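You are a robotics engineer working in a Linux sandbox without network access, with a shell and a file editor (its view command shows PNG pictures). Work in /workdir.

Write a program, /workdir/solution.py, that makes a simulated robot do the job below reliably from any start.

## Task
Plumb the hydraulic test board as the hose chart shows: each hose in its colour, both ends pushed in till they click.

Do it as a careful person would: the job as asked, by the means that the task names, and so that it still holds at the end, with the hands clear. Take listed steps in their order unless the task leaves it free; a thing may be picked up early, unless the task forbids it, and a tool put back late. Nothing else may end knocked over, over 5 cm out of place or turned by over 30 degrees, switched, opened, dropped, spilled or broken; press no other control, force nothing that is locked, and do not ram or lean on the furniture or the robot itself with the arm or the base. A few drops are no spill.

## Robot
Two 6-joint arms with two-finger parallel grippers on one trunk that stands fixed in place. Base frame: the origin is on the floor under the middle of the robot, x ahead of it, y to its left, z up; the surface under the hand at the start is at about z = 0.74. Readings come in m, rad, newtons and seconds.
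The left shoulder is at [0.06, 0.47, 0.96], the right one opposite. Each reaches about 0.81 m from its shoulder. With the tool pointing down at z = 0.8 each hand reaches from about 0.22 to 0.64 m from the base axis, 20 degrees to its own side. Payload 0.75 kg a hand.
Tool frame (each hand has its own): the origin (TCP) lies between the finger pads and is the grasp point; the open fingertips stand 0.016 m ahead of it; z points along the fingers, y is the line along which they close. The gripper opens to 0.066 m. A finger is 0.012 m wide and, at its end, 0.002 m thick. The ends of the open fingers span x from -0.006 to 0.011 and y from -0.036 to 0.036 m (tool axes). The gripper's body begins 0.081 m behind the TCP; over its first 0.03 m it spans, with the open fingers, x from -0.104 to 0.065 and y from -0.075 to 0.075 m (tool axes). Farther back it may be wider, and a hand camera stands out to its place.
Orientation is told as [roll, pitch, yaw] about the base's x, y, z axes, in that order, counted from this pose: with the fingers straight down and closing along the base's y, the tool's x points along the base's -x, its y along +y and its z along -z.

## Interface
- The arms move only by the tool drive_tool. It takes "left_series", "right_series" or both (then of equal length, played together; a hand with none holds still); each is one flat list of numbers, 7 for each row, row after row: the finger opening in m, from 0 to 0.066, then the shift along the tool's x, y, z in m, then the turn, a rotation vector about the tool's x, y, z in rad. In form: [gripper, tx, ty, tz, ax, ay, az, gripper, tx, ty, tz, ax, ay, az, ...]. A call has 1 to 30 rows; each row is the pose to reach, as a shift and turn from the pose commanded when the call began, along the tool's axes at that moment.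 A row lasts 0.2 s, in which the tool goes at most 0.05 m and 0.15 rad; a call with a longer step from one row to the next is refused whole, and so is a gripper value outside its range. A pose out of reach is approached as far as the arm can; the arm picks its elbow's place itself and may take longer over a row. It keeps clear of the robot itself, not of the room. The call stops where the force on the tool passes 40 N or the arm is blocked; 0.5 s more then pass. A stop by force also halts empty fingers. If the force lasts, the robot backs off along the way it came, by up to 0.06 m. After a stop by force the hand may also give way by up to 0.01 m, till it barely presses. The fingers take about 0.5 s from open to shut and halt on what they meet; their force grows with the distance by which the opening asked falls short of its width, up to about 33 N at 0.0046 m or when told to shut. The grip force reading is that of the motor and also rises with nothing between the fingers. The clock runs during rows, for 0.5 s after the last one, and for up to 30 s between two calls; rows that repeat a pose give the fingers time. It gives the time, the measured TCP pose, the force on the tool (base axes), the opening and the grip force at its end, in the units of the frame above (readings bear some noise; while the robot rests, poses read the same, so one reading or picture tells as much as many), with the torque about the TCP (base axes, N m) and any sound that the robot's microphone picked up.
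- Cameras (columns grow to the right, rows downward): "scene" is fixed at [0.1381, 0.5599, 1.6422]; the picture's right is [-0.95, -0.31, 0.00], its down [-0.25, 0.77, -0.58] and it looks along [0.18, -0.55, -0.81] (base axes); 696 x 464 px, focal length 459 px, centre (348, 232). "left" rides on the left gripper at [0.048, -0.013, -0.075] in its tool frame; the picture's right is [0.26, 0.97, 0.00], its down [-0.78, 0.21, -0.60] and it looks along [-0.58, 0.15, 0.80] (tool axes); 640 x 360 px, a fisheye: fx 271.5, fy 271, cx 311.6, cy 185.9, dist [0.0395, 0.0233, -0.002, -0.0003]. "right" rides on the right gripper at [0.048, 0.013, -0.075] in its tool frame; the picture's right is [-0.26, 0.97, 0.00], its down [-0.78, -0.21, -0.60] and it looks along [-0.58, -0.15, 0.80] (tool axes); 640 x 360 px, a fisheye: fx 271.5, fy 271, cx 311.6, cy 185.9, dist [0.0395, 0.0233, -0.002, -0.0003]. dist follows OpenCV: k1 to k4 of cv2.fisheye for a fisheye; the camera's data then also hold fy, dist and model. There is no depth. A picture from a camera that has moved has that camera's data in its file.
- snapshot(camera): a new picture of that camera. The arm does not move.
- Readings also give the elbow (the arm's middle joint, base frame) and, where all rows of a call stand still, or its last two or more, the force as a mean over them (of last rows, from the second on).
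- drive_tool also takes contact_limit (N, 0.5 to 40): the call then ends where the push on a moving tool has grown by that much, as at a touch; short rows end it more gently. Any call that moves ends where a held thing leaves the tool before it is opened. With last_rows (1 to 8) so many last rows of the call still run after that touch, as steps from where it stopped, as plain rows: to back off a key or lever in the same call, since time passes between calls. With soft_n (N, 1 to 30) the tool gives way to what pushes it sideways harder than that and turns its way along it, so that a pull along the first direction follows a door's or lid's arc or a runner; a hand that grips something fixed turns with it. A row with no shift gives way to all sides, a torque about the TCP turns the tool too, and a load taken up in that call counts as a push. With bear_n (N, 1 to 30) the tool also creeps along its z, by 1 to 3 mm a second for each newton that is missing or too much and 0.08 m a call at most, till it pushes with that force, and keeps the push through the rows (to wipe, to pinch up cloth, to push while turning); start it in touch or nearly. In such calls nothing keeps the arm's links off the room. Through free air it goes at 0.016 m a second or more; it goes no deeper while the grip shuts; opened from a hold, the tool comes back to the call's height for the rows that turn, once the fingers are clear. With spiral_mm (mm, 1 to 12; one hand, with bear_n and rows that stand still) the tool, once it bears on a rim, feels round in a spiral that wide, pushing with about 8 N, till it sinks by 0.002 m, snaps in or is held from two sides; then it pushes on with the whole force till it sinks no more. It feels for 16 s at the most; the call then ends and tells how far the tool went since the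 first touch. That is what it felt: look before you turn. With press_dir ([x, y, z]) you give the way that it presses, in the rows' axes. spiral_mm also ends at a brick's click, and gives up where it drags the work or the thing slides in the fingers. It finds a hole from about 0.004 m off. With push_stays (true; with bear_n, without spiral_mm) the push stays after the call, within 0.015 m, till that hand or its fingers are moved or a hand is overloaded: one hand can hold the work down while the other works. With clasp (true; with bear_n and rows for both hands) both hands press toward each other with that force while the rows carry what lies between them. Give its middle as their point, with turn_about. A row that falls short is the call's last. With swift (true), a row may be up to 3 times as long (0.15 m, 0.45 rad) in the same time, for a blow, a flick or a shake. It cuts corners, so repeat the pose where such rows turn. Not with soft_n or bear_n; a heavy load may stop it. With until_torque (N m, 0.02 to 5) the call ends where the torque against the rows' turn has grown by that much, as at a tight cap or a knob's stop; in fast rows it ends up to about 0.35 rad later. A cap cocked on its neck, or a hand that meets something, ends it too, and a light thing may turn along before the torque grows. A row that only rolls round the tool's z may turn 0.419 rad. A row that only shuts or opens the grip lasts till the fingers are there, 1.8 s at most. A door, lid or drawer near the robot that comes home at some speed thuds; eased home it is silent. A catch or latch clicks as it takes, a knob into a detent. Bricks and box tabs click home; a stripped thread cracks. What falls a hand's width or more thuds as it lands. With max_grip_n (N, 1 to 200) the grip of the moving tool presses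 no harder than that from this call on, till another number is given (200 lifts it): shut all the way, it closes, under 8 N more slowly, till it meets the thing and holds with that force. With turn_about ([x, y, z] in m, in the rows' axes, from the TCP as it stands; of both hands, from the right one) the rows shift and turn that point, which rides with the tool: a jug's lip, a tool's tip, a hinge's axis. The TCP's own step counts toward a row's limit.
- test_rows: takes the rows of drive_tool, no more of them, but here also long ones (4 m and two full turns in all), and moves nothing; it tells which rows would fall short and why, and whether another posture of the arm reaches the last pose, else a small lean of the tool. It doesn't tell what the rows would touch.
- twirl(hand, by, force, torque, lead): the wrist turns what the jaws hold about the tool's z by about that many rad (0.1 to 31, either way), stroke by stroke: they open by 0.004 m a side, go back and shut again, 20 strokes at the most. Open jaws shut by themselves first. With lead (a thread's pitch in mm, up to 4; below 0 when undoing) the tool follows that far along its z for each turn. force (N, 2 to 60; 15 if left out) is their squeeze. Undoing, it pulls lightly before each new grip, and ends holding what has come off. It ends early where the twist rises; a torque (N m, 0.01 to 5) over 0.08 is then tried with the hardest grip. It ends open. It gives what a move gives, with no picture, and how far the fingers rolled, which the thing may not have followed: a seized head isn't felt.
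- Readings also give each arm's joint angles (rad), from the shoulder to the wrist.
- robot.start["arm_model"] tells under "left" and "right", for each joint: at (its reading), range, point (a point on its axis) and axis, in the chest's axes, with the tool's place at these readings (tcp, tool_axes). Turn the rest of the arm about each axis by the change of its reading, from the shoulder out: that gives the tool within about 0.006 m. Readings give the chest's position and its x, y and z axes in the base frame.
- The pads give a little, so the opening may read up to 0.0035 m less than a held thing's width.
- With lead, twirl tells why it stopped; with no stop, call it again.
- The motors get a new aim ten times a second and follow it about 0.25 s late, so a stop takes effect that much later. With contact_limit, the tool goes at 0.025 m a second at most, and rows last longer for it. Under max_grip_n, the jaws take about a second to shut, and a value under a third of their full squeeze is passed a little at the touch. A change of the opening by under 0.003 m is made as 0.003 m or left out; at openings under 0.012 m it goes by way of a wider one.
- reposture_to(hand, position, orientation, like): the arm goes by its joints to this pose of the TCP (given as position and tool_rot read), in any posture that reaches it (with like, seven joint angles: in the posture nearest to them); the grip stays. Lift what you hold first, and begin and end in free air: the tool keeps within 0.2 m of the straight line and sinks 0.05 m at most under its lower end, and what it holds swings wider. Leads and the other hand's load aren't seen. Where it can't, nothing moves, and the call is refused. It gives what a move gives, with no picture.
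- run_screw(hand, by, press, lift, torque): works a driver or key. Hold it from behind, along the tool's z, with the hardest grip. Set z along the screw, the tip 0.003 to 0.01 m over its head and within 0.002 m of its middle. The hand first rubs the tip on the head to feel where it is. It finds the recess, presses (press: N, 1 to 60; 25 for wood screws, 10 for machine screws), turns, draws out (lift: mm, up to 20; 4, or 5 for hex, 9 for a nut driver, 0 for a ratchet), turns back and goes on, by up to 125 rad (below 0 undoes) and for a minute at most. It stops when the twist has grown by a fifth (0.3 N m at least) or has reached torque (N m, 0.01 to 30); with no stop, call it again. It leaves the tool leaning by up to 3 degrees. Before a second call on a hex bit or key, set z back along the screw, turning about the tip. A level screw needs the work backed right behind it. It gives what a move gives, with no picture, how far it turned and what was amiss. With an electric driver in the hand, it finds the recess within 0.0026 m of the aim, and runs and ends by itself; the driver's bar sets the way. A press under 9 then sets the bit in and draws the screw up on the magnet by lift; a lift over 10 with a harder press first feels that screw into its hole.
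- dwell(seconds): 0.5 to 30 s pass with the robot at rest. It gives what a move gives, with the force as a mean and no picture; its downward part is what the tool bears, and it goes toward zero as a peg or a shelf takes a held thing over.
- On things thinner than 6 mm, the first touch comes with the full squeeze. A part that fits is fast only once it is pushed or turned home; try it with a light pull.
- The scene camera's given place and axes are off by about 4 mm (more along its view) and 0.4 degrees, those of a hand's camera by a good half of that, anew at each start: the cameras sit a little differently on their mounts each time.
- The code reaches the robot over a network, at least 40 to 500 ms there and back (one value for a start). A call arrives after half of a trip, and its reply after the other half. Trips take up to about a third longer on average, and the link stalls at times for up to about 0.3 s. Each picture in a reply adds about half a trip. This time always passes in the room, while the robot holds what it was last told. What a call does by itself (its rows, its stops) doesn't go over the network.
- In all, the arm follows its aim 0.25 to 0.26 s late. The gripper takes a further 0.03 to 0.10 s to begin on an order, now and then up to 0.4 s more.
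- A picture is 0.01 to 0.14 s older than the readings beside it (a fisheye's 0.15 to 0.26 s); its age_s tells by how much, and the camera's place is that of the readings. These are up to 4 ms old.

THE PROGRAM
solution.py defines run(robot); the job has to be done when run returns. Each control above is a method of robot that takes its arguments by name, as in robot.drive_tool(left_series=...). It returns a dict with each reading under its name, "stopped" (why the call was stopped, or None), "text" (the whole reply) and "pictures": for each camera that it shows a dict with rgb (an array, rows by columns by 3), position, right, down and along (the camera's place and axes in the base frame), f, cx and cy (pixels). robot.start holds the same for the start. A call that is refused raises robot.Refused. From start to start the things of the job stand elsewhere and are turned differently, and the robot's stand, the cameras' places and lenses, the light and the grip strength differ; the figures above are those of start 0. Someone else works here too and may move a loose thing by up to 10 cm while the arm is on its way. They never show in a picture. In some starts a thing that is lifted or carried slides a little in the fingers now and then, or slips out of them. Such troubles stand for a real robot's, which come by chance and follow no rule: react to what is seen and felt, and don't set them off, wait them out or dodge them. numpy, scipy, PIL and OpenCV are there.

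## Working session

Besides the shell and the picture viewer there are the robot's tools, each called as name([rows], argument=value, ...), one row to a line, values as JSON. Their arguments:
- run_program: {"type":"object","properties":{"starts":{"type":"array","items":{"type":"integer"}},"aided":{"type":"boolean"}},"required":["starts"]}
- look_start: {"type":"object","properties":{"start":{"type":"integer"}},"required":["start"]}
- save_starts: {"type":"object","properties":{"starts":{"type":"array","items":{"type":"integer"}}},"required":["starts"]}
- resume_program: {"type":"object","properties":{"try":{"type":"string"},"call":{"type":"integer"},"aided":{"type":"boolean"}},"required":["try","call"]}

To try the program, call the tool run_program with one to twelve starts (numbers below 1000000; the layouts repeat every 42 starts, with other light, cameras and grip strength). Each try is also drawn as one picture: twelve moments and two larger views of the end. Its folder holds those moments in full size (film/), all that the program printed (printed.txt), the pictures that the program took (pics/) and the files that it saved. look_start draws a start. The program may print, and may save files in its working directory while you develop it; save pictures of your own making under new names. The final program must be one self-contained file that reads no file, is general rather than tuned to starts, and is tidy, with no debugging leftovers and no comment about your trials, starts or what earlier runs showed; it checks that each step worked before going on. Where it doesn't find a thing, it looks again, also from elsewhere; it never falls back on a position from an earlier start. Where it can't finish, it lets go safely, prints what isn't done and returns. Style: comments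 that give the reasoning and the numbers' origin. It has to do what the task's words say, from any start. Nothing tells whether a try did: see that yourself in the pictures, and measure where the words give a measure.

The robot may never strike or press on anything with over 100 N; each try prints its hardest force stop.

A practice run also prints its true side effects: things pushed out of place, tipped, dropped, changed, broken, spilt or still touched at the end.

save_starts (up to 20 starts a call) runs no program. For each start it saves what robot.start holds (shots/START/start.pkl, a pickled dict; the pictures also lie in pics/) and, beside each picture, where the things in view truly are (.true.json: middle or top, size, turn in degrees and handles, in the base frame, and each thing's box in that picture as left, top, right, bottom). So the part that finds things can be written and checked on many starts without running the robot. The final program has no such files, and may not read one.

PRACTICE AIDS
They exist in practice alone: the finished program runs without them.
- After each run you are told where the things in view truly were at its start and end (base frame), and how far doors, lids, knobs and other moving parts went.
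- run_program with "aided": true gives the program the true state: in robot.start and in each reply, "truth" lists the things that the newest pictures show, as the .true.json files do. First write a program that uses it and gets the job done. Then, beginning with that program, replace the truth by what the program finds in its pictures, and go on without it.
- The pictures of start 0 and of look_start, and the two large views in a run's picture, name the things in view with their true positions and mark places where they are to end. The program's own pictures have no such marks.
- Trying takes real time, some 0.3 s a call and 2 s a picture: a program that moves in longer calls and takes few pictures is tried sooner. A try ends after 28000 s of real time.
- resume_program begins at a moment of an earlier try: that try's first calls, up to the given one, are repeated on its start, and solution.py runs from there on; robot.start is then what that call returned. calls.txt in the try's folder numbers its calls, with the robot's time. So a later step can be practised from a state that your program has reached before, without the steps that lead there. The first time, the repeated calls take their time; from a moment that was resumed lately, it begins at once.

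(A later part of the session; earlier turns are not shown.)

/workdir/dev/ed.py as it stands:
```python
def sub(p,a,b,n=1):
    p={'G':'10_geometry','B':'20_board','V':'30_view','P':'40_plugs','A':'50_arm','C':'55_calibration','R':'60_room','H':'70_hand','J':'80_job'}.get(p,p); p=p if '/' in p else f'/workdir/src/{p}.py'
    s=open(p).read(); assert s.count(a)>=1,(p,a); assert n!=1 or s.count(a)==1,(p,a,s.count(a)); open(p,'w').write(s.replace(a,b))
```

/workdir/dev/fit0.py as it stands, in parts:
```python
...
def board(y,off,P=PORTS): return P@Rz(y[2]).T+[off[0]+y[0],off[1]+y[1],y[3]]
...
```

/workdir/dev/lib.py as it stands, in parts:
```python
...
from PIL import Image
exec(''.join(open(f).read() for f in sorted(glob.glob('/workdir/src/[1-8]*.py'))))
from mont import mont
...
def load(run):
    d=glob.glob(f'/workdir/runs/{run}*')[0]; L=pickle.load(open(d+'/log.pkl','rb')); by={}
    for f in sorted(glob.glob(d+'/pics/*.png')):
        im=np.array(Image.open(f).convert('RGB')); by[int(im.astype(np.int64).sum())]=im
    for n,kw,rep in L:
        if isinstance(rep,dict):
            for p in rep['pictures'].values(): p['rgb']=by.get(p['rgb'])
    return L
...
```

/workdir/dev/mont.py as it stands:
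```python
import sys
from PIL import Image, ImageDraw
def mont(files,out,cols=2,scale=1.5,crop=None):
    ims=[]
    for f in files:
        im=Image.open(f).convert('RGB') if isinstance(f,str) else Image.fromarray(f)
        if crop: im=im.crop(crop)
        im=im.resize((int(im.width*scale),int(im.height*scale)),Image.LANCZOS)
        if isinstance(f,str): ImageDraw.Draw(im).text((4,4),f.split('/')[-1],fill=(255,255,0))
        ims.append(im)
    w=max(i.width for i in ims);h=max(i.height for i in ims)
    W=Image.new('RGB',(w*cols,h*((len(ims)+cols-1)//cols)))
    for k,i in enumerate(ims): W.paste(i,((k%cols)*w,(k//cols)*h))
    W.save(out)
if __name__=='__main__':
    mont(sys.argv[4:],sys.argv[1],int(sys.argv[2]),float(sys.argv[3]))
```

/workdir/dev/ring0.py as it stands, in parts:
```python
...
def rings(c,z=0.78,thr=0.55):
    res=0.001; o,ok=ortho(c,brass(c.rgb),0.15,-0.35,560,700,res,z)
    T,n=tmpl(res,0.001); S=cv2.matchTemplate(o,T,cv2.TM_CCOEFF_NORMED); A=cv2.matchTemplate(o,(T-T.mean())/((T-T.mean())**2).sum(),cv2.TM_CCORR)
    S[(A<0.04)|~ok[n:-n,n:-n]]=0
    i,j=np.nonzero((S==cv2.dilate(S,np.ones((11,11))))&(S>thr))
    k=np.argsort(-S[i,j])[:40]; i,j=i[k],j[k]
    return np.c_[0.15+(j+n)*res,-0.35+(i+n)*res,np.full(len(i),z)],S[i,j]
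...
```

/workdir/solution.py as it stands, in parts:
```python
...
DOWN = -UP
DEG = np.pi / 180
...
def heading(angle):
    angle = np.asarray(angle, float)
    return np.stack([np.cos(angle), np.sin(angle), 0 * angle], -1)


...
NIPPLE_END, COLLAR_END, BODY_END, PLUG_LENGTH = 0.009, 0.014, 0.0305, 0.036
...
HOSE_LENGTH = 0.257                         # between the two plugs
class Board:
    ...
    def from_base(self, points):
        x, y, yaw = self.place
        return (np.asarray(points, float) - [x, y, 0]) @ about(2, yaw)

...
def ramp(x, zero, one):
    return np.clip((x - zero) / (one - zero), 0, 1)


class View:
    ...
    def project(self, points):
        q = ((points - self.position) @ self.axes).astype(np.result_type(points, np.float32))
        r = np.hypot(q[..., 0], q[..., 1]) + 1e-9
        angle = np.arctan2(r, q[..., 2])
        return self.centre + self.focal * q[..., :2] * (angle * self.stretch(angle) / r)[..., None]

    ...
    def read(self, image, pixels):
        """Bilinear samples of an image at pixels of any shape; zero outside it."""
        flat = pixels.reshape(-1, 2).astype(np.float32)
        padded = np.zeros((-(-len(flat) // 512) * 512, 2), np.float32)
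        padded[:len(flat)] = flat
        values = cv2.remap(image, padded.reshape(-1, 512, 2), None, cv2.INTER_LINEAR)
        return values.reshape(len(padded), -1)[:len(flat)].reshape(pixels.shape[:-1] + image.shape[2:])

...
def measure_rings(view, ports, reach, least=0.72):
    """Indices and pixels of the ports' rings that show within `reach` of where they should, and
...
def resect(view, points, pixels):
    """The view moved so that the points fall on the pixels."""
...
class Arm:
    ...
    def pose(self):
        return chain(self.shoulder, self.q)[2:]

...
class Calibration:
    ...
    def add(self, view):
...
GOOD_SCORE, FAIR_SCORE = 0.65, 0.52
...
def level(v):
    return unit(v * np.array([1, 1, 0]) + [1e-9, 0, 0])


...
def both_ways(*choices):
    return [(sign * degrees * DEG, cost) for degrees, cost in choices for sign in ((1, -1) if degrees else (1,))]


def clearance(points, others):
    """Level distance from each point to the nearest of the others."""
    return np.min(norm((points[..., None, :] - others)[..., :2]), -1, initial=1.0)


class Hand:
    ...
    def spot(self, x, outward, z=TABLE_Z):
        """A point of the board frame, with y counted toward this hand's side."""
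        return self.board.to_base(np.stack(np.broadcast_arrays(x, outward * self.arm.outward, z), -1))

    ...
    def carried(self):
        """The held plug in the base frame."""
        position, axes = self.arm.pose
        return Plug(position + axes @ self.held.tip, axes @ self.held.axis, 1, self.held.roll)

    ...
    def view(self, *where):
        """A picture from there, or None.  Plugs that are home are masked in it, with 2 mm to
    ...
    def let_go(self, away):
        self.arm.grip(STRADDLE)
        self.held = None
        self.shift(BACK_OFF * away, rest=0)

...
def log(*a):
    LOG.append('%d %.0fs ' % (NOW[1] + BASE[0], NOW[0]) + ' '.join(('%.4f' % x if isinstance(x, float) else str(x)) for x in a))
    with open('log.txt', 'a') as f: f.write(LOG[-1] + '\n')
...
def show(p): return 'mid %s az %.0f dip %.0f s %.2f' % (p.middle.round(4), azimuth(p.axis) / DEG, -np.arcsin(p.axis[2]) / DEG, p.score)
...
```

```bash
cd /workdir; cat src/40_plugs.py src/60_room.py; cat dev/go.py; cat dev/harness.py; cat dev/ed.py
```

```text
# ------------------------------------------------------------------ plugs
# A plug is found by laying its outline over the pictures.  The outline is a set of point pairs,
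# one just inside and one just outside an edge; a pair counts where the inside has the right
# material and the outside differs from it.

class Plug:
    def __init__(self, tip, axis, score=0.0, roll=0.0):
        self.tip, self.axis, self.score, self.roll = np.array(tip, float), unit(axis), score, roll

    def at(self, back):
        return self.tip - back * self.axis

    @property
    def middle(self):
        return self.at(PLUG_LENGTH / 2)


BODY, BRASS, STEEL = range(3)


def outline_table():
    """Rows: distance from the tip, radius, is it a hexagon, angle round the axis from the line of
    sight, the edge's normal (to the side, toward the tip), material inside, weight, rim or not."""
    rows = []
    for s in (-1, 1):
        side = s * np.pi / 2
        rows += [(b, BODY_R, 1, side, s, 0, BODY, 1, 0) for b in (0.0165, 0.02, 0.0235, 0.027, 0.0297)]
        rows += [(b, r, 0, side, 0.87 * s, -0.5, BODY, 1, 0) for b, r in ((0.0325, 0.0051), (0.0348, 0.0038))]
        rows += [(0.0395, HOSE_R + 0.0002, 0, side, s, 0, BODY, 0.7, 0)]
        rows += [(b, COLLAR_R, 1, side, s, 0, BRASS, 1, 0) for b in (0.0105, 0.0125)]
        rows += [(b, NIPPLE_R, 0, side, s, 0, STEEL, 1, 0) for b in (0.0035, 0.006)]
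        rows += [(COLLAR_END, 0.0064, 0, s * a * DEG, 0, -1, BRASS, 1, 0) for a in (12, 38)]
        rows += [(NIPPLE_END, 0.0066, 0, s * a * DEG, 0, 1, BRASS, 1, 1) for a in (36, 54)]
    rows += [(0.0, 0.0, 0, 0, 0, 1, STEEL, 2, 0)]
    return np.array(rows, np.float32).T


OUTLINE = outline_table()


def outline_fit(view, colour, tips, axes, rolls, blur):
    """Per hypothesis: the weighted sum of good pairs, and of pairs that can be seen at all."""
    back, radius, hexagon, angle, aside, ahead, material, weight, rim = OUTLINE
    sight = view.position - (tips - PLUG_LENGTH / 2 * axes)
    distance = norm(sight)
    sight = sight / distance[:, None]
    facing = dot(sight, axes)
    toward = unit(sight - facing[:, None] * axes)
    across = np.cross(axes, toward)
    # A hexagon looks between 0.87 and 1 times as wide as it is from corner to corner.
    level = unit(np.cross(axes, [0.02, 0.01, 1.0]))
    phase = np.arctan2(dot(np.cross(level, across), axes), dot(level, across)) - rolls
    width = np.cos((phase + np.pi / 6) % (np.pi / 3) - np.pi / 6)
    r = radius * (1 + hexagon * (width[:, None] - 1))
    # Seen from ahead, the collar's outline is the far rim of its face.
    near = r * np.cos(angle) * np.where((rim > 0) & (facing[:, None] > 0), -1, 1)
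    gap = np.maximum(blur, 1.3 * distance / view.focal[0])[:, None] * np.where(material == STEEL, 0.8, 1)
    gap = np.minimum(gap, np.where(material == BODY, 0.004, 0.0025))
    lengthwise = unit(axes - facing[:, None] * sight)

    def mix(*terms):
        return sum(k[..., None].astype(np.float32) * v[:, None].astype(np.float32) for k, v in terms)

    edge = tips[:, None].astype(np.float32) + mix((-back, axes), (near, toward), (r * np.sin(angle), across))
    normal = mix((gap * aside, across), (gap * ahead, lengthwise))
    inside, outside = view.project(edge - normal), view.project(edge + normal)
    key = ("stack", colour)
    if key not in view.maps:
        view.maps[key] = np.dstack([view.colour(colour), view.colour("brass"), view.colour("steel"), view.free])
    a, b = view.read(view.maps[key], inside), view.read(view.maps[key], outside)
    pick = np.arange(len(back)), material.astype(int)
    step = view.read(view.lab(), inside) - view.read(view.lab(), outside)
    contrast = np.sqrt(dot(step, step))
    right, also = a[:, pick[0], pick[1]], b[:, pick[0], pick[1]]
    good = right * (0.7 * contrast / (contrast + 14) + 0.3 * (1 - also)) / 0.8
    seen = weight * a[..., 3] * ramp(np.abs(facing), 0.97, 0.85)[:, None]
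    return (good * seen).sum(1), seen.sum(1)


def plug_scores(views, colour, tips, axes, rolls, blur):
    """About 0.8 for a plug in plain view; what is hidden counts as a middling 0.3."""
    good, seen = np.sum([outline_fit(v, colour, tips, axes, rolls, blur) for v in views], 0)
    whole = OUTLINE[7].sum()
    missing = 0.2 * whole + 0.25 * (len(views) * whole - seen)
    return (good + 0.3 * missing) / (seen + missing)


def refine_plug(views, colour, plug, spread, swing, penalty, rounds=12, count=160):
    """Cross-entropy search round `plug`: `spread` in metres, `swing` in radians."""
    rng = np.random.default_rng(0)
    frame = np.linalg.svd(plug.axis[None])[2][1:]
    mean = np.r_[plug.middle, 0, 0, plug.roll]
    cov = np.diag(np.r_[np.ones(3) * spread, swing, swing, 0.4] ** 2)
    floor = np.diag(np.r_[np.ones(3) * 0.0001, 0.004, 0.004, 0.02] ** 2)

    def poses(x):
        axes = unit(plug.axis + x[:, 3:5] @ frame)
        return x[:, :3] + axes * PLUG_LENGTH / 2, axes, x[:, 5]

    for k in range(rounds):
        x = rng.multivariate_normal(mean, cov + floor, count)
        x[0] = mean
        tips, axes, rolls = poses(x)
        value = plug_scores(views, colour, tips, axes, rolls, max(0.0006, np.max(spread) * 0.7 ** (k + 1)))
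        value -= penalty(tips, axes)
        best = x[np.argsort(-value)[:count // 7]]
        cov = 0.35 * cov + 0.65 * (best - mean).T @ (best - mean) / len(best)
        mean = best.mean(0)
    tips, axes, rolls = poses(mean[None])
    return Plug(tips[0], axes[0], float(plug_scores(views, colour, tips, axes, rolls, 0.0008)[0]), rolls[0])


def plug_seeds(view, colour, level):
    """Pixels inside patches of the colour that are as thick as a plug and have brass beside them."""
    depth = cv2.distanceTransform((view.colour(colour) * view.free > 0.45).astype(np.uint8), cv2.DIST_L2, 5)
    brass = cv2.distanceTransform((view.colour("brass") < 0.45).astype(np.uint8), cv2.DIST_L2, 5)
    rows, cols = np.nonzero(depth > 1.5)
    pixels = np.c_[cols, rows].astype(float)
    size = norm(view.on_level(pixels, level) - view.position) / view.focal[0]    # metres a pixel
    thick = depth[rows, cols] * size
    keep = np.nonzero((thick > 0.0032) & (brass[rows, cols] * size < 0.016) & (size < 0.0018))[0]
    seeds = []
    for k in keep[np.argsort(-np.minimum(thick[keep], 0.006) + 0.1 * np.abs(brass[rows, cols] * size - 0.008)[keep])]:
        if depth[rows[k], cols[k]] > 0:
            seeds.append(pixels[k])
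            cv2.circle(depth, (int(cols[k]), int(rows[k])), int(0.005 / size[k]), 0, -1)
    return np.reshape(seeds, (-1, 2))


def find_plugs(views, colour, levels, dips, allowed, penalty, most=6):
    """Plugs of a colour whose middle is near one of `levels` and that point down by about one
    of `dips`, among the places that `allowed` passes; best first."""
    turns = heading(np.arange(18) * 20 * DEG)
    directions = np.concatenate([np.cos(d) * turns[::1 if d < 1 else 2] + np.sin(d) * DOWN for d in dips])
    points = [v.on_level(plug_seeds(v, colour, np.mean(levels))[:, None], np.array(levels)) for v in views]
    points = np.concatenate([p.reshape(-1, 3) for p in points])
    points = points[allowed(points)][:700] if len(points) else points
    if not len(points):
        return []
    axes = np.tile(directions, (len(points), 1))
    tips = np.repeat(points, len(directions), 0) + 0.022 * axes
    value = np.concatenate([plug_scores(views, colour, tips[k:k + 4000], axes[k:k + 4000], 0.26, 0.0028)
                            for k in range(0, len(tips), 4000)])
    value -= penalty(tips, axes)
    found = []
    for _ in range(2 * most):
        k = int(np.argmax(value))
        if value[k] < 0.33:
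            break
        plug = refine_plug(views, colour, Plug(tips[k], axes[k]), 0.003, 0.2, penalty, count=120)
        value[(norm(tips - 0.018 * axes - (tips[k] - 0.018 * axes[k])) < 0.012) & (axes @ axes[k] > 0)] = 0
        # With its collar hidden, any stretch of hose close to the camera would pass for a plug.
        if any(view.sees(plug.at(COLLAR_END)) > 0.5 for view in views):
            found.append(plug)

    def apart(a, b):
        aside = max(norm(np.cross(a.middle - b.middle, unit(a.middle - view.position))) for view in views)
        return aside > (0.011 if a.axis @ b.axis > 0 else 0.02)

    best = []
    for plug in sorted(found, key=lambda p: penalty(p.tip[None], p.axis[None])[0] - p.score):
        if all(apart(plug, other) for other in best):
            best.append(plug)
    return best[:most]


# ------------------------------------------------------------------ keeping clear
# Everything fixed is a block that stands on the floor: x from, x to, y from, y to, top, in the
# board frame.  The hand is a cloud of points on its skin.

def around(x, y, half, top):
    return x - half, x + half, y - half, y + half, top


BOARD_BLOCKS = [
    (-1, 1, -1, 1, TABLE_Z), (-0.045, 0.255, -0.175, 0.175, PLATE_Z),
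    (-0.026, 0.016, -0.155, 0.155, PORT_Z),                                         # manifold
    *[(0.016, 0.036, y - 0.013, y + 0.013, 0.774) for y in (0.038, -0.038, -0.114)],   # valves
    (0.09, 0.13, 0.106, 0.154, PORT_Z), (0.045, 0.09, 0.117, 0.143, 0.778),         # pump, motor
    (0.156, 0.239, 0.083, 0.163, PORT_Z), around(0.222, 0.142, 0.01, 0.79),         # tank, cap
    *[(0.072, 0.168, y - 0.013, y + 0.013, PORT_Z) for y in (0.035, -0.045, -0.125)],  # cylinders
    *[(0.168, 0.225, y - 0.006, y + 0.006, 0.771) for y in (0.035, -0.045, -0.125)]]   # their rods
# The chart leans back, so it is a flight of steps; then the wall and the neighbours' things.
ROOM_BLOCKS = [
    *[(x, 1, -0.215, 0.215, top) for x, top in ((0.278, 0.8), (0.3, 0.87), (0.324, 0.94), (0.348, 1.05))],
    (0.435, 1, -1, 1, 3), (0.295, 1, -1, -0.405, 1.05), (-0.05, 1, -1, -0.55, 0.95), (-0.05, 1, 0.56, 1, 0.9)]
STAND = [(-1, 0.19, -1, 1, 0.835)]          # the slab that the arms stand on, in the base frame
SEAT_DEPTH = NIPPLE_END                     # a plug is home when its collar meets the port
PLUG_TOP = PORT_Z + PLUG_LENGTH - SEAT_DEPTH


def block_distance(points, blocks):
    """Distance from each point to the nearest block; negative inside one."""
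    x, y, z = (points[..., k, None].astype(np.float32) for k in range(3))
    x0, x1, y0, y1, top = np.array(blocks, np.float32).T
    dx, dy, dz = np.maximum(x0 - x, x - x1), np.maximum(y0 - y, y - y1), z - top
    outside = np.sqrt(np.maximum(dx, 0) ** 2 + np.maximum(dy, 0) ** 2 + np.maximum(dz, 0) ** 2)
    return (outside + np.minimum(np.maximum(np.maximum(dx, dy), dz), 0)).min(-1)


def hand_points(opening):
    """Tool-frame points of the fingers, and of the body with its rail and its two cameras."""
    z = np.array([0.016, 0.008, 0, -0.008, -0.016, -0.024, -0.034, -0.05, -0.075])
    near, far, thick = (np.interp(-z, [-0.016, 0.02, 0.05, 0.08], v) for v in (
        [-0.006, -0.012, -0.027, -0.027], [0.01, 0.018, 0.025, 0.025], [0.002, 0.018, 0.026, 0.04]))
    spare = 0.004 * ramp(z, 0.008, -0.016)      # for the arm's misses; only the tips may touch things
    near, far, thick = near - spare, far + spare, thick + spare
    fingers = [np.c_[x, side * (opening / 2 + y), z] for side in (-1, 1) for x, y in (
        (near, 0 * z), (far, 0 * z), (near, thick), (far, thick), ((near + far) / 2, thick))]
    body = [(x, y, z) for profile, half, count in (
        ([(-0.022, -0.081), (0.022, -0.081), (-0.022, -0.102), (0.022, -0.102)], 0.075, 9),
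        ([(-0.099, -0.095), (-0.062, -0.112), (-0.11, -0.117), (-0.073, -0.135)], 0.021, 3),
        ([(0.057, -0.072), (0.065, -0.085), (0.043, -0.076)], 0.023, 5),
        ([(x, z) for x in (-0.04, 0.035) for z in (-0.135, -0.152, -0.17, -0.2, -0.23)], 0.035, 3))
        for x, z in profile for y in np.linspace(-half, half, count)]
    return np.concatenate(fingers), np.array(body)


def placed(points, origin, axes):
    return origin[..., None, :] + points @ np.swapaxes(axes, -1, -2)


def stand_gap(arm, q, lower=0.0):
    """The robot keeps off its own stand by where it reads the hand to be, so that has to fit too."""
    _, _, tcp, axes = chain(arm.nominal, q - arm.errors[:6])
    return block_distance(placed(hand_points(0)[1], tcp + lower * DOWN, axes), STAND).min(-1)


class Room:
    def __init__(self, board):
        self.board = board
        self.seated = {}                    # port: colour of the plug in it
        self.trailing = None                # port and loose end of a hose that is half done

    def ground(self, points):
        """Height of what lies under each point."""
        p, b = self.board.from_base(points)[..., None, :], np.array(BOARD_BLOCKS)
        over = (p[..., 0] > b[:, 0]) & (p[..., 0] < b[:, 1]) & (p[..., 1] > b[:, 2]) & (p[..., 1] < b[:, 3])
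        return np.where(over, b[:, 4], TABLE_Z).max(-1)

    def distance(self, points, spare=0.0):
        """Distance to all that is hard, with `spare` more round the plugs that are home."""
        plugs = [around(*PORTS[name], COLLAR_R + spare, PLUG_TOP + 2 * spare) for name in self.seated]
        return np.minimum(block_distance(self.board.from_base(points), BOARD_BLOCKS + ROOM_BLOCKS + plugs),
                          block_distance(points, STAND))

    def hose_distance(self, points, half_done=True):
        """Distance to the arches of the hoses on the board, which rise to about 0.91."""
        spans = [(PORTS[a], PORTS[b], (0.87, 0.9, 0.91, 0.915, 0.91, 0.9, 0.87))
                 for _, a, b in CHART if a in self.seated and b in self.seated]
        if self.trailing and half_done:
            port, end = self.trailing
            spans.append((PORTS[port], self.board.from_base(end)[:2], (0.86, 0.875, 0.87, 0.85, 0.82, 0.78, 0)))
        arches = [around(*xy, 0.01, top) for a, b, tops in spans for xy, top in zip(np.linspace(a, b, 7), tops)]
        return block_distance(self.board.from_base(points), arches + [(9, 9, 9, 9, 0)])

    def gaps(self, arm, q, opening, load=None):
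        """For postures q: the room left at the fingers, at the rest of the arm, and to the hoses."""
        elbow, wrist, tcp, axes = chain(arm.shoulder, q)
        fingers, body = hand_points(opening)
        if load is not None:
            fingers = np.r_[fingers, [load.tip, load.at(NIPPLE_END)]]
        fingers, body = placed(fingers, tcp, axes), placed(body, tcp, axes)
        forearm = wrist[..., None, :] + np.linspace(0, 1, 6)[:, None] * (elbow - wrist)[..., None, :]
        return (self.distance(fingers).min(-1),
                np.min([self.distance(body, 0.004).min(-1), self.distance(forearm).min(-1) - 0.04,
                        stand_gap(arm, q)], 0),
                np.minimum(self.hose_distance(fingers).min(-1), self.hose_distance(body).min(-1)))

    def rate(self, arm, positions, axes, opening=OPEN, finger_room=0.012, shy=2):
        """Postures (n, 2, 6) for tool poses and how awkward each is; infinite if it won't do.
        Hoses yield, so reaching 3 cm into their arches only costs `shy`."""
        q = inverse(arm.shoulder, positions, axes)
        spare = spare_range(q)
        usable = np.nan_to_num(spare, nan=-1).min(-1) > 0.08
        fingers, body, hoses = self.gaps(arm, q[usable], opening)
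        cost = np.full(usable.shape, np.inf)
        cost[usable] = np.where(
            (fingers > finger_room) & (body > 0.004),
            ramp(spare[usable], 0.45, 0).sum(-1) + ramp(body, 0.02, 0) + shy * ramp(hoses, 0.01, -0.03), np.inf)
        return q, cost

    def best(self, arm, positions, axes, cost=0.0, like=None, **room):
        """Index and posture of the easiest of these tool poses, or (None, None)."""
        q, total = self.rate(arm, *np.broadcast_arrays(positions, axes[..., 0])[:1], axes, **room)
        total += np.reshape(cost, (-1, 1)) + 0.15 * np.nan_to_num(
            np.abs(q - (arm.q if like is None else like)).sum(-1) + np.abs(q[..., 3]))
        i, j = np.unravel_index(total.argmin(), total.shape)
        return (i, q[i, j]) if np.isfinite(total[i, j]) else (None, None)

    def way(self, arm, goal, opening, load, heights):
        """The postures of the shortest way to `goal` that keeps clear.  If need be the hand first
        rises, to somewhere between `heights`; with a lower one above zero it has to."""
        def trouble(stops):
            path = np.concatenate([arm.line(a, b, 10) for a, b in zip([arm.q, *stops], stops)])
            fingers, body, hoses = self.gaps(arm, path, opening, load)
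            steps = norm(np.diff(chain(arm.shoulder, np.r_[arm.q[None], path])[2], axis=0))
            steps += 0.1 * np.abs(np.diff(np.r_[arm.q[None], path], axis=0)).max(1)
            gap = np.minimum(fingers, body)
            return steps @ (1 + 20 * ramp(gap, 0.025, 0) ** 2 + 500 * ramp(gap, 0.002, -0.01)
                            + 30 * ramp(hoses, 0.02, -0.01))

        low = max(heights[0], min(arm.pose[0][2], chain(arm.shoulder, goal)[2][2]))
        levels = [h for h in (0.82, 0.86, 0.9, 0.95, 1.01, 1.06) if low < h < heights[1]]
        ways = [[arm.raised(arm.q, h), arm.raised(goal, h), goal] for h in levels]
        if not (heights[0] and ways):
            ways.append([goal])
        if heights[1] > 1:
            ways += [[arm.raised(arm.q, h), arm.home, arm.raised(goal, h), goal] for h in levels[-2:] or [0]]
        stops = min(ways, key=trouble)
        if trouble(stops) > 4: log('TROUBLE', trouble(stops), len(stops))  # dev
        return [b for a, b in zip([arm.q, *stops], stops) if np.abs(a - b).max() > 1e-3] or [goal]

    def draw_out(self, arm, goal, opening, load):
        """At a pick beside the board, the hand's rail reaches up to 3 cm under the next arch.  It
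        is drawn out sideways before it rises, or it would hook that hose and pull at its plugs."""
        _, _, tcp, axes = chain(arm.shoulder, np.array([arm.q, goal]))
        here, there = self.hose_distance(placed(hand_points(0)[1], tcp, axes), half_done=False).min(-1)
        out = arm.posture(tcp[0] + 0.05 * heading(self.board.place[2] + arm.outward * np.pi / 2), axes[0])
        if here < min(0.015, there - 0.004) and np.all(spare_range(out) > 0.05):
            log('  draw out', here, there, np.min(self.gaps(arm, arm.line(arm.q, out, 5), opening, load)[:2]))  # dev
            if np.min(self.gaps(arm, arm.line(arm.q, out, 5), opening, load)[:2]) > 0.004:
                arm.move(out, pace=0.012, rest=0)

    def travel(self, arm, goal, load=None, heights=(0, 1.1), **how):
        """Go to a posture.  If the hand meets something, it rises and tries once more, slowly."""
        if not np.isfinite(goal).all():
            return False
        opening = max(arm.width, how.get("opening", 0))
        self.draw_out(arm, goal, opening, load)
        for _ in range(2):
            if arm.move(*self.way(arm, goal, opening, load, heights), **how):
                return True
            self.draw_out(arm, goal, opening, load)
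            arm.move(arm.raised(arm.q, arm.pose[0][2] + 0.03), pace=0.01)
            how["pace"] = 0.015
        return False


_final_run = run
DROPS = {}
_travel = Room.travel
def _dropping_travel(self, arm, goal, load=None, heights=(0, 1.1), **how):
    if load is not None and DROPS and arm.width > 0.001 and np.isfinite(goal).all() and DROPS['rng'].random() < DROPS['p']:
        path = arm.route(self.way(arm, goal, arm.width, load, heights), 0.025); f = DROPS['rng'].uniform(0.1, 1.0)
        arm.send(arm.aims(path[:int(len(path) * f) + 1])); arm.grip(0.03); arm.send(arm.aims([arm.q] * 4)); arm.grip(0)
        log('DEVDROP %.2f' % f, self.board.from_base(arm.pose[0]).round(3), 'w', arm.width)
    return _travel(self, arm, goal, load, heights, **how)
Room.travel = _dropping_travel
BLIND = {}
_tethered = Job.tethered_ends
def _blind_ends(self, hand, colour, anchor, expected):
    if BLIND.get(anchor, 0) > 0:
        BLIND[anchor] -= 1; log('DEVBLIND'); return iter(())
    return _tethered(self, hand, colour, anchor, expected)
Job.tethered_ends = _blind_ends
def run(robot):
    cfg = CFG
    k = os.getcwd().split('start')[-1]; k = int(k) if k.isdigit() else -1
    LIMIT[0] = cfg.get('limit', 1e9)
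    if k in cfg.get('drops', {}): DROPS.update(p=cfg['drops'][k], rng=np.random.default_rng(k + cfg.get('seed', 0)))
    BLIND.update({a: 2 for a in cfg.get('blind', {}).get(k, '')})
    if k in cfg:
        job = restore(robot, *cfg[k]); LIMIT[0] = robot.start.get('t', 0) + cfg.get('limit', 1e9)
        exec(cfg.get('do', 'job.plumb_all(); job.finish()'), {**globals(), **locals()})
    elif k in cfg.get('do', {}):
        job = Job(robot); job.calibrate(); checkpoint(job); exec(cfg['do'][k], {**globals(), **locals()})
    else:
        _final_run(robot)
    log('END')


# ---- development harness (not part of the final program)
import pickle, time, traceback, os
np.set_printoptions(precision=4, suppress=True, linewidth=200)
_inner_run = run
class Rec:
    def __init__(s, robot, past=()):
        s.r = robot; s.Refused = robot.Refused; s.log = [('start', {}, s.slim(robot.start))]; s.start = robot.start
    def slim(s, rep):
        rep = dict(rep); rep['pictures'] = {k: {**p, 'rgb': int(np.asarray(p['rgb'], np.int64).sum())} for k, p in rep.get('pictures', {}).items()}
        return rep
    def __getattr__(s, name):
        def call(**kw):
            try: rep = getattr(s.r, name)(**kw)
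            except s.Refused as e:
                s.log.append((name, kw, str(e))); raise
            s.log.append((name, kw, s.slim(rep)))
            if 't' in rep: NOW[0] = rep['t']
            NOW[1] += 1
            return rep
        return call
class Limit(BaseException): pass
LIMIT = [1e9]
NOW = [0, 0]; LOG = []
def log(*a):
    LOG.append('%d %.0fs ' % (NOW[1] + BASE[0], NOW[0]) + ' '.join(('%.4f' % x if isinstance(x, float) else str(x)) for x in a))
    with open('log.txt', 'a') as f: f.write(LOG[-1] + '\n')
def said(rep):
    return ' | '.join(l for l in rep['text'].split('\n') if not l.startswith(('left_', 'right_', 'chest', 't:')))
def run(robot):
    r = Rec(robot); t0 = time.time(); c0 = time.process_time()
    try: _inner_run(r)
    except Limit: log('LIMIT')
    except Exception: print(traceback.format_exc()[-1500:]); log(traceback.format_exc())
    finally:
        log('real %.0f cpu %.0f' % (time.time() - t0, time.process_time() - c0))
        pickle.dump(r.log, open('log.pkl', 'wb'))
class _P(pickle.Pickler):
    def persistent_id(s, o):
        if isinstance(o, type) and globals().get(o.__name__) is o and o.__module__ == __name__: return o.__name__
        if type(o).__name__ in ('Rec', 'Stub', 'Replay'): return 'robot'
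def checkpoint(obj, name=None):
    with open(name or 'ck_%d.pkl' % (NOW[1] + BASE[0]), 'wb') as f: _P(f).dump(obj)
    log('  ck')
    if NOW[0] > LIMIT[0]: raise Limit()
BASE = [0]
def restore(robot, run, call):
    import glob
    class U(pickle.Unpickler):
        def persistent_load(s, k): return robot if k == 'robot' else globals()[k]
    BASE[0] = call; open('base.txt', 'w').write(str(call))
    return upgrade(U(open(glob.glob('/workdir/runs/%s*/ck_%d.pkl' % (run, call))[0], 'rb')).load())
def show(p): return 'mid %s az %.0f dip %.0f s %.2f' % (p.middle.round(4), azimuth(p.axis) / DEG, -np.arcsin(p.axis[2]) / DEG, p.score)
def inhand(h):
    n = np.array([h.axis[2], 0, -h.axis[0]]); d = h.tip - PINCH
    return 'theta %.1f back %.1f n %.1f' % (np.arctan2(h.axis[0], h.axis[2]) / DEG, d @ h.axis * 1000, d @ n * 1000)
def truths(arm, colour):
    for n, kw, rep in arm.robot.log[::-1]:
        if isinstance(rep, dict) and rep.get('pictures'): return [t for t in rep.get('truth', []) if t['name'] == colour + ' hose end']
    return []
def tell(arm, colour, plug):
    ts = truths(arm, colour)
    if not ts: return ''
    t = min(ts, key=lambda t: norm(np.array(t['centre']) - plug.middle))
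    return '[true %s dip %d]' % (((np.array(t['centre']) - plug.middle) * 1000).round(1), 90 - t['tilt'])
def upgrade(job):
    for h in job.hands:
        a = h.arm
        if not hasattr(h, 'awkward'): h.awkward = np.zeros((0, 3))
        if 'shoulder' in a.__dict__: a.nominal = a.__dict__.pop('shoulder'); a.errors = np.r_[a.errors, 0, 0, 0]
    for h in job.hands: h.__dict__.setdefault('resting', {})
    return job
def sub(p,a,b,n=1):
    p={'G':'10_geometry','B':'20_board','V':'30_view','P':'40_plugs','A':'50_arm','C':'55_calibration','R':'60_room','H':'70_hand','J':'80_job'}.get(p,p); p=p if '/' in p else f'/workdir/src/{p}.py'
    s=open(p).read(); assert s.count(a)>=1,(p,a); assert n!=1 or s.count(a)==1,(p,a,s.count(a)); open(p,'w').write(s.replace(a,b))
```

```bash
cd /workdir; ls runs | tail -14; for r in runs/044* runs/049* runs/050*; do n=$(awk '/== plug/{p=1} p&&/on board|lookout/' $r/log.txt | wc -l); echo $r $n; done; for r in runs/050*; do awk '/== plug/{p=1} p&&/on board|lookout/' $r/log.txt | cut -c1-200 | head -8; done; grep -h ' peel ' runs/050*/log.txt | awk '{print $6, $7}' | tr -d '[' | sort -k2 -n | awk 'NR<4 || 0; {a[NR]=$0} END{for(i=NR-5;i<=NR;i++)print a[i]}'
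```

```text
049_start131
049_start137
050_start135
050_start138
050_start72
050_start73
050_start74
050_start75
050_start76
050_start77
050_start78
050_start79
050_start80
050_start81
runs/044_start102 0
runs/044_start103 0
runs/044_start84 0
runs/044_start85 64
runs/044_start86 0
runs/044_start88 0
runs/044_start89 0
runs/044_start90 0
runs/044_start92 0
runs/044_start93 0
runs/044_start95 1
runs/044_start97 0
runs/049_start127 0
runs/049_start131 0
runs/049_start137 1
runs/050_start135 0
runs/050_start138 80
runs/050_start72 0
runs/050_start73 2
runs/050_start74 0
runs/050_start75 0
runs/050_start76 1
runs/050_start77 0
runs/050_start78 0
runs/050_start79 1
runs/050_start80 0
runs/050_start81 0
369 862s  lookout 0.0600 0.2200 ['mid [ 0.425  -0.0142  0.7561] az -13 dip 16 s 0.57', 'mid [0.4044 0.0216 0.7864] az -81 dip 7 s 0.44']
375 880s  lookout 0.0600 0.3300 ['mid [0.5285 0.3655 0.7456] az -108 dip -3 s 0.68', 'mid [0.4444 0.1133 0.7582] az 144 dip -23 s 0.43', 'mid [0.4862 0.3584 0.7607] az 45 dip 59 s 0.30']
397 930s  lookout 0.0600 0.2200 ['mid [ 0.4266 -0.0127  0.7568] az -9 dip 17 s 0.57', 'mid [0.4046 0.0217 0.7863] az -80 dip 5 s 0.46', 'mid [ 0.3963 -0.0549  0.7616] az 144 dip 9 s 0.43']
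403 948s  lookout 0.0600 0.3300 ['mid [ 0.4439 -0.0225  0.7553] az 9 dip 2 s 0.59', 'mid [ 0.4148 -0.0191  0.7571] az -158 dip 20 s 0.56']
413 974s  lookout 0.0200 0.1200 ['mid [0.4034 0.0146 0.7977] az -159 dip 45 s 0.51', 'mid [ 0.5112 -0.0525  0.7537] az -134 dip 4 s 0.50']
415 978s  lookout 0.2000 0.2800 []
417 981s  lookout 0.1500 0.1000 ['mid [0.6491 0.0323 0.7549] az -24 dip 16 s 0.68', 'mid [0.4342 0.017  0.7966] az -10 dip 25 s 0.55', 'mid [0.6564 0.073  0.7471] az 178 dip 1 s 0.48', 'mid [ 0.2152 -
428 1006s  lookout 0.0300 -0.0500 ['mid [ 0.4136 -0.0027  0.7942] az -6 dip -14 s 0.49', 'mid [0.3328 0.017  0.7586] az 162 dip 32 s 0.48', 'mid [0.3697 0.0133 0.7563] az -160 dip -11 s 0.44', 'mid [ 
313 621s  lookout 0.0600 0.2200 ['mid [0.4565 0.0153 0.7881] az -165 dip 20 s 0.51', 'mid [ 0.4905 -0.0185  0.7558] az -16 dip 19 s 0.47']
315 624s  lookout 0.0600 0.3300 ['mid [0.6089 0.3629 0.7465] az 2 dip 14 s 0.67', 'mid [ 0.462  -0.024   0.7587] az -161 dip 20 s 0.55', 'mid [ 0.4894 -0.0227  0.7593] az -15 dip 17 s 0.54']
441 962s  lookout 0.0600 0.2200 ['mid [0.5991 0.2811 0.7479] az 4 dip -8 s 0.64']
556 1236s  lookout 0.0600 0.2200 ['mid [ 0.2567 -0.217   0.7465] az -179 dip -6 s 0.72', 'mid [ 0.5467 -0.244   0.7459] az -4 dip -7 s 0.70']
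0.5604 -0.3923
0.5387 -0.3894
0.5098 -0.3861
0.5752 1.0248]
0.2582 1.028
0.3025 1.0417]
0.2367 1.0435]
0.3948 1.0436]
0.2733 1.0441]
```

```bash
cd /workdir/dev && cat > /tmp/e1.py <<'EOF'
import sys; sys.path.insert(0,'/workdir/dev')
from ed import sub
sub('H','''        """Lift a free hose toward its far end, unless that leads among the finished ones.  Drawn away
        lengthwise, it would drag along any hose that lies across it, even over the table's edge."""
        plug = self.carried()
        tail = plug.middle - (HOSE_LENGTH + PLUG_LENGTH) * level(plug.axis)
        if not self.room.seated or self.board.from_base(tail)[1] * self.arm.outward > 0.16:
''','''        """Lift a free hose toward its far end, unless that leads among the finished ones or out of
        sight.  Drawn away lengthwise, it would drag along any hose that lies across it."""
        plug = self.carried()
        tail = plug.middle - (HOSE_LENGTH + PLUG_LENGTH) * level(plug.axis)
        out = self.board.from_base(tail)[1] * self.arm.outward
        if abs(out) < 0.5 and (out > 0.16 or not self.room.seated):
''')
sub('H','''        if self.arm.width < 0.001:
            if self.held: log('LOST')  # dev
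            self.held = None
''','''        if self.held and self.arm.width < 0.001:
            print(f"A {self.colour} plug has slipped out of the {self.arm.side} hand.")
            log('LOST')  # dev
            self.held = None
''')
sub('H','''                self.room.seated[name] = self.colour
                self.let_go(-arm.pose[1][:, 2])
''','''                self.room.seated[name] = self.colour
                print(f"A {self.colour} plug has clicked into port {name}.")
                self.let_go(-arm.pose[1][:, 2])
''')
sub('J','''    def free_ends(self, hand, colour):
''','''    def worth_a_look(self, plug):
        """Finished hoses make many doubtful fits, and each close look among them risks a snag."""
        among_hoses = self.room.seated and abs(self.board.from_base(plug.middle)[1]) < 0.18
        return plug.score > (0.6 if among_hoses else FAIR_SCORE)

    def free_ends(self, hand, colour):
''')
sub('J','''            log(' lookout', x, y, [show(p) for p in plugs])  # dev
            yield from (p for p in plugs if p.score > FAIR_SCORE)
''','''            log(' lookout', x, y, [show(p) for p in plugs])  # dev
            yield from filter(self.worth_a_look, plugs)
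''')
sub('J','''            log(' on board', x, y, [show(p) for p in plugs])  # dev
            yield from (p for p in plugs if p.score > FAIR_SCORE)
''','''            log(' on board', x, y, [show(p) for p in plugs])  # dev
            yield from filter(self.worth_a_look, plugs)
''')
EOF
python3 /tmp/e1.py
cat > /workdir/src/00_doc.txt <<'EOF'
"""Plumb the hydraulic test board: eight hoses, each pushed home at both ends.

1. Both hands look at the board's brass port rings from several sides.  That gives the board's
   place, and the errors of the arms' readings, which are far larger than a port's 2 mm funnel.
2. Hoses that lie on the wrong side of the board are passed over by way of the manifold's top.
3. Each hand connects its four hoses, an end at a time: it finds a plug in its camera, pinches it,
   taps round the port till the tip sinks in, and pushes till the catch is heard to click.
4. A last look makes sure that no port's ring is bare; whatever is missing gets another go.

Lengths are in metres and angles in radians, unless a comment or the factor DEG says otherwise.
"""
EOF
cat > /workdir/dev/final.py <<'EOF'
import glob, re, ast, builtins, symtable, sys
text = open('/workdir/src/00_doc.txt').read() + ''.join(open(f).read() for f in sorted(glob.glob('/workdir/src/[1-8]*.py')))
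lines = [l for l in text.split('\n') if not l.rstrip().endswith('# dev')]
text = '\n'.join(lines)
text = re.sub(r'\n\n\n(    def |    # ---|    @)', r'\n\n\1', text)
text = re.sub(r'\n{4,}', '\n\n\n', text)
open('/workdir/solution.py', 'w').write(text)
tree = ast.parse(text); compile(text, 's', 'exec')
top = symtable.symtable(text, 's', 'exec')
defined = {s.get_name() for s in top.get_symbols() if s.is_assigned() or s.is_imported() or s.is_namespace()}
used = set()
def walk(t):
    for s in t.get_symbols():
        if s.is_referenced() and (s.is_global() or t is top):
            used.add(s.get_name())
            if s.get_name() not in defined and not hasattr(builtins, s.get_name()): print('UNDEFINED', s.get_name(), t.get_name())
        if t.get_type() == 'function' and s.is_local() and not s.is_referenced() and s.get_name() not in ('_', 'self', '.0') and not any(s.get_name() in [x.get_name() for x in c.get_symbols()] for c in t.get_children()):
            print('unused local', s.get_name(), t.get_name())
    for c in t.get_children(): walk(c)
walk(top)
print('unused globals', defined - used)
attrs = {n.attr for n in ast.walk(tree) if isinstance(n, ast.Attribute) and isinstance(n.ctx, ast.Load)}
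stored = {n.attr for n in ast.walk(tree) if isinstance(n, ast.Attribute) and isinstance(n.ctx, ast.Store)}
methods = {f.name for c in tree.body if isinstance(c, ast.ClassDef) for f in c.body if isinstance(f, ast.FunctionDef)}
print('unused methods', methods - attrs, 'unused attrs', stored - attrs)
own = {n.attr for n in ast.walk(tree) if isinstance(n, ast.Attribute) and isinstance(n.value, ast.Name) and n.value.id in ('self', 'hand', 'arm', 'room', 'view', 'job', 'giver', 'taker', 'plug')}
print('unknown attrs', own - stored - methods)
print(len(lines), 'lines; longest', max(map(len, lines)))
EOF
cd /workdir; python3 dev/final.py; grep -n -i -E 'log\(|dev|traceback|truth|trial|start [0-9]|starts|earlier|runs? ' solution.py; awk 'length>125{print FILENAME": "FNR": "length}' solution.py
```

```text
unused local lift inverse
unused local pitch inverse
unused local opening finger_pieces
unused local side finger_pieces
unused local z finger_pieces
unused local thick finger_pieces
unused local colour plug_scores
unused local tips plug_scores
unused local axes plug_scores
unused local rolls plug_scores
unused local blur plug_scores
unused local levels find_plugs
unused local turns find_plugs
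unused local reply listen
unused local ports misses
unused local errors misses
unused local opening hand_points
unused local spare distance
unused local low way
unused local circle view
unused local own_table hose_shows
unused local like close_look
unused local sight close_look
unused local index grasp_for
unused local outward park
unused local fits firm_grips
unused local toward tap
unused local eased tap
unused local toward push
unused local home push_home
unused local way push_home
unused local port unplug
unused local beside near_ends
unused local belongs tethered_ends
unused globals {'_', 'run'}
unused methods {'__init__'} unused attrs set()
unknown attrs set()
1925 lines; longest 131
135:    """The posture for one pose that continues from `like` (angles may run past +-pi)."""
389:        for i, j in zip(*np.nonzero((np.abs(np.log(np.abs(factor))) < 0.3) & (np.abs(np.angle(factor)) < 0.5))):
394:        indices, pixels, trial = np.nonzero(matched)[0], view.project(rings[ring_of[matched]]), view
397:                trial = resect(trial, ports[indices], pixels)
398:                indices, pixels = measure_rings(trial, ports, reach)
1246:        """Whether another hose runs alongside where the fingers would sweep it up with the plug."""
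1424:        the table run across it, which does no harm; other plugs and the board's blocks do."""
1474:        and the hose, which runs to `other_end`, should pass beside the hand's broad rail."""
1649:# Each hand starts in the middle of the board and works outward, so it never has to reach
1759:        """Take a plug.  A failed grasp may have moved things, so the search then starts afresh.
solution.py: 1196: 128
solution.py: 1349: 131
solution.py: 1416: 127
solution.py: 1822: 127
```

```bash
cd /workdir; cat dev/lib.py | head -80; ls dev; ls runs/050_start72 | head -20; ls runs/050_start72/pics | head -5; nproc; sed -n '1196p;1349p;1416p;1822p' solution.py
```

```text
import glob,pickle,time,os,sys
from PIL import Image
exec(''.join(open(f).read() for f in sorted(glob.glob('/workdir/src/[1-8]*.py'))))
from mont import mont
np.set_printoptions(precision=4,suppress=True,linewidth=200)
def load(run):
    d=glob.glob(f'/workdir/runs/{run}*')[0]; L=pickle.load(open(d+'/log.pkl','rb')); by={}
    for f in sorted(glob.glob(d+'/pics/*.png')):
        im=np.array(Image.open(f).convert('RGB')); by[int(im.astype(np.int64).sum())]=im
    for n,kw,rep in L:
        if isinstance(rep,dict):
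            for p in rep['pictures'].values(): p['rgb']=by.get(p['rgb'])
    return L
class Stub: pass
def all_views(run,state,start=None):
    L=load(run); r=Stub(); r.start=start or L[0][2]; arms=[Arm(r,'left'),Arm(r,'right')]
    for a,e in zip(arms,state['e']): a.errors=e
    out=[]
    for k,(n,kw,rep) in enumerate(L):
        if not isinstance(rep,dict): continue
        for a in arms:
            if 'left_position' in rep: a.note(rep)
        for a in arms:
            if a.side in rep['pictures'] and rep['pictures'][a.side]['rgb'] is not None:
                v=a.view_of(rep['pictures'][a.side]); v.call=k; v.poses={x.side:x.pose for x in arms}; v.truth=rep.get('truth'); out.append(v)
    return out
def rect(v,origin,ex,ey,xr,yr,step,grid=0.02,gamma=0.5):
    xs=np.arange(*xr,step); ys=np.arange(*yr,step)[::-1]
    P=origin+xs[None,:,None]*ex+ys[:,None,None]*ey
    im=cv2.remap(v.rgb,v.project(P).astype(np.float32),None,cv2.INTER_CUBIC); im=(255*(im/255.)**gamma).astype(np.uint8).copy()
    for g in np.arange(np.ceil(xr[0]/grid),xr[1]/grid):
        c=int(round((g*grid-xr[0])/step)); im[::3,min(c,im.shape[1]-1)]=(255,0,0); cv2.putText(im,'%d'%round(g*grid*1000),(c,10),0,0.35,(0,0,255))
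    for g in np.arange(np.ceil(yr[0]/grid),yr[1]/grid):
        c=int(round((ys[0]-g*grid)/step)); im[min(max(c,0),len(im)-1),::3]=(255,0,0); cv2.putText(im,'%d'%round(g*grid*1000),(0,c),0,0.35,(0,0,255))
    return im
class _U(pickle.Unpickler):
    def persistent_load(s,k): return Stub() if k=='robot' else globals()[k]
exec('def upgrade'+open('/workdir/dev/harness.py').read().split('def upgrade')[1])
def cks(run): return sorted(int(f.split('ck_')[1][:-4]) for f in glob.glob(f'/workdir/runs/{run}*/ck_*'))
def ck(run,call=None): return upgrade(_U(open(glob.glob(f'/workdir/runs/{run}*/ck_{call or cks(run)[0]}.pkl')[0],'rb')).load())
def views(run):
    job=ck(run); V=all_views(run,{'e':[h.arm.errors for h in job.hands]})
    for v in V: v.gains=job.hands[v.arm.side=='right'].arm.gains
    return job,{v.call:v for v in V}
def log(*a): pass
def show(p): return 'mid %s az %.1f dip %.1f s %.2f'%(p.middle.round(4),azimuth(p.axis)/DEG,-np.arcsin(p.axis[2])/DEG,p.score)
def overlay(v,plug,scale=7,half=48):
    c=v.project(plug.middle).astype(int); x0,y0=c-half
    M=np.array([[scale,0,-x0*scale+scale/2],[0,scale,-y0*scale+scale/2]],float)
    im=cv2.warpAffine(v.rgb,M,(2*half*scale,2*half*scale),flags=cv2.INTER_CUBIC); im=(255*(im/255.)**0.7).astype(np.uint8)
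    F=frames(plug.axis,UP+[1e-3,0,0])
    for s,r in ((0,0.0003),(0.002,NIPPLE_R),(NIPPLE_END,COLLAR_R),(COLLAR_END,COLLAR_R),(COLLAR_END,BODY_R),(BODY_END,BODY_R),(PLUG_LENGTH,0.003)):
        for a in np.arange(6)*60*DEG+30*DEG+plug.roll:
            p=v.project(plug.at(s)+r*(np.cos(a)*F[:,0]+np.sin(a)*F[:,1]))@M[:,:2].T+M[:,2]; cv2.circle(im,tuple(p.astype(int)),2,(0,255,255) if np.cos(a)>-0.1 else (255,0,255),-1)
    return im
ba0.py
base0.py
bench.pkl
brief.sh
c1.py
c2.py
cal3.pkl
cfg.txt
e1.py
e2.py
e3.py
e4.py
e5.py
ed.py
exp.py
final.py
fit0.py
fit1.py
geo.py
go.py
harness.py
j1.py
j2.py
j3.py
j4.py
j5.py
k1.py
k10.py
k2.py
k3.py
k4.py
k5.py
k6.py
k7.py
k8.py
k9.py
kin0.py
lib.py
m1.py
m2.py
m3.py
m4.py
m5.py
m6.py
m7.py
m8.py
m9.py
mk.sh
mont.py
mv.py
n1.py
n2.py
n3.py
n4.py
n5.py
n6.py
n7.py
n8.py
none.py
odd.sh
p1.py
pics.py
queue.txt
res_board.pkl
res_close.pkl
res_look.pkl
res_loose.pkl
res_survey.pkl
ring0.py
src_033
src_041
src_042
src_050
t.py
t1.py
t2.py
t3.py
t4.py
t5.py
tilt.py
trials.txt
x.py
x1.py
x2.py
x3.py
x3_spiral.py
x4.py
x5.py
x6.py
x7.py
x8.py
x9.py
xc.py
xd.py
calls.txt
ck_136.pkl
ck_182.pkl
ck_232.pkl
ck_242.pkl
ck_268.pkl
ck_291.pkl
ck_319.pkl
ck_32.pkl
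ck_342.pkl
ck_370.pkl
ck_396.pkl
ck_426.pkl
ck_449.pkl
ck_478.pkl
ck_501.pkl
ck_530.pkl
ck_556.pkl
ck_584.pkl
ck_610.pkl
000_left.json
000_left.png
000_right.json
000_right.png
000_scene.json
2
        views = [self.view(self.spot(-0.015, y), DOWN, 0.29, self.arm.home, heading(self.board.place[2])) for y in (0.35, 0.28)]
            both_ways((0, 0), (20, 0.3), (40, 0.8), (70, 2)), [(d * DEG, cost) for d, cost in ((0, 2), (20, 0), (45, 0), (65, 0))],
        cost += (4 * ramp(clearance(middles, self.hoses), 0.025, 0.01) + 4 * ramp(clearance(middles, self.lumps), 0.035, 0.018)
            lanes = {colour: abs(self.board.from_base(plugs[0].middle)[1]) for colour, plugs in giver.resting.items() if plugs}
```

```bash
cd /workdir/dev && cat > /tmp/e2.py <<'EOF'
import sys; sys.path.insert(0,'/workdir/dev')
from ed import sub
sub('H','''        views = [self.view(self.spot(-0.015, y), DOWN, 0.29, self.arm.home, heading(self.board.place[2])) for y in (0.35, 0.28)]
''','''        ahead = heading(self.board.place[2])
        views = [self.view(self.spot(-0.015, y), DOWN, 0.29, self.arm.home, ahead) for y in (0.35, 0.28)]
''')
sub('H','''            both_ways((0, 0), (20, 0.3), (40, 0.8), (70, 2)), [(d * DEG, cost) for d, cost in ((0, 2), (20, 0), (45, 0), (65, 0))],
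''','''            both_ways((0, 0), (20, 0.3), (40, 0.8), (70, 2)), [(0, 2), (20 * DEG, 0), (45 * DEG, 0), (65 * DEG, 0)],
''')
sub('H','''        cost += (4 * ramp(clearance(middles, self.hoses), 0.025, 0.01) + 4 * ramp(clearance(middles, self.lumps), 0.035, 0.018)
''','''        cost += (4 * ramp(clearance(middles, self.hoses), 0.025, 0.01)
                 + 4 * ramp(clearance(middles, self.lumps), 0.035, 0.018)
''')
sub('J','''            lanes = {colour: abs(self.board.from_base(plugs[0].middle)[1]) for colour, plugs in giver.resting.items() if plugs}
''','''            lanes = {colour: abs(self.board.from_base(plugs[0].middle)[1])
                     for colour, plugs in giver.resting.items() if plugs}
''')
sub('V','''        indices, pixels, trial = np.nonzero(matched)[0], view.project(rings[ring_of[matched]]), view''','''        indices, pixels, fitted = np.nonzero(matched)[0], view.project(rings[ring_of[matched]]), view''')
sub('V','''                trial = resect(trial, ports[indices], pixels)
                indices, pixels = measure_rings(trial, ports, reach)''','''                fitted = resect(fitted, ports[indices], pixels)
                indices, pixels = measure_rings(fitted, ports, reach)''')
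EOF
python3 /tmp/e2.py; cd /workdir; python3 dev/final.py | grep -v 'unused local'
cat > dev/replay_final.py <<'EOF'
import sys, glob, pickle, time, numpy as np
from PIL import Image
d=glob.glob('/workdir/runs/%s'%sys.argv[1])[0]; L=pickle.load(open(d+'/log.pkl','rb')); by={}
for f in sorted(glob.glob(d+'/pics/*.png')):
    im=np.array(Image.open(f).convert('RGB')); by[int(im.astype(np.int64).sum())]=im
for n,kw,rep in L:
    if isinstance(rep,dict):
        rep.pop('truth',None)
        for p in rep['pictures'].values(): p['rgb']=by[p['rgb']]
class Div(BaseException): pass
class R:
    class Refused(Exception): pass
    start=L[0][2]; k=0; worst=0
    def __getattr__(s,name):
        def call(**kw):
            R.k+=1; n,k0,rep=L[R.k]
            if n!=name or set(k0)!=set(kw): raise Div((R.k,n,name))
            for a in kw:
                if isinstance(kw[a],list):
                    if len(kw[a])!=len(k0[a]): raise Div((R.k,'len'))
                    R.worst=max(R.worst,np.abs(np.subtract(kw[a],k0[a])).max())
            if isinstance(rep,str): raise R.Refused(rep)
            return rep
        return call
g={}; exec(open('/workdir/solution.py').read(),g); t=time.time()
try: g['run'](R())
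except Div as e: print('diverged',e)
print(sys.argv[1],R.k,len(L)-1,'worst',R.worst,'%.0fs'%(time.time()-t))
EOF
export OMP_NUM_THREADS=1 OPENBLAS_NUM_THREADS=1; (timeout 280 python3 dev/replay_final.py 050_start74 > /tmp/r1.txt 2>&1 &  timeout 280 python3 dev/replay_final.py 050_start76 > /tmp/r2.txt 2>&1; wait); tail -n 22 /tmp/r1.txt /tmp/r2.txt
```

```text
unused globals {'run', '_'}
unused methods {'__init__'} unused attrs set()
unknown attrs set()
1928 lines; longest 125
==> /tmp/r1.txt <==
A yellow plug has clicked into port 2.
A yellow plug has clicked into port boom rod.
A yellow plug has clicked into port 1.
A yellow plug has clicked into port boom base.
A blue plug has clicked into port T.
A blue plug has clicked into port tank.
A red plug has clicked into port P.
A red plug has clicked into port pump.
A green plug has clicked into port 3.
A green plug has clicked into port stick base.
A green plug has clicked into port 4.
A green plug has clicked into port stick rod.
A white plug has clicked into port 5.
A white plug has clicked into port bucket base.
A white plug has clicked into port 6.
A white plug has clicked into port bucket rod.
All hoses are in, and each end has clicked.
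050_start74 742 742 worst 0 61s

==> /tmp/r2.txt <==
A yellow plug has clicked into port 2.
A yellow plug has clicked into port boom rod.
A yellow plug has clicked into port 1.
A yellow plug has clicked into port boom base.
A blue plug has clicked into port T.
A blue plug has clicked into port tank.
A red plug has clicked into port P.
A red plug has clicked into port pump.
A green plug has clicked into port 3.
A green plug has clicked into port stick base.
A green plug has clicked into port 4.
A green plug has clicked into port stick rod.
A white plug has clicked into port 5.
A white plug has clicked into port bucket base.
A white plug has clicked into port 6.
A white plug has clicked into port bucket rod.
All hoses are in, and each end has clicked.
050_start76 716 716 worst 0 60s
```

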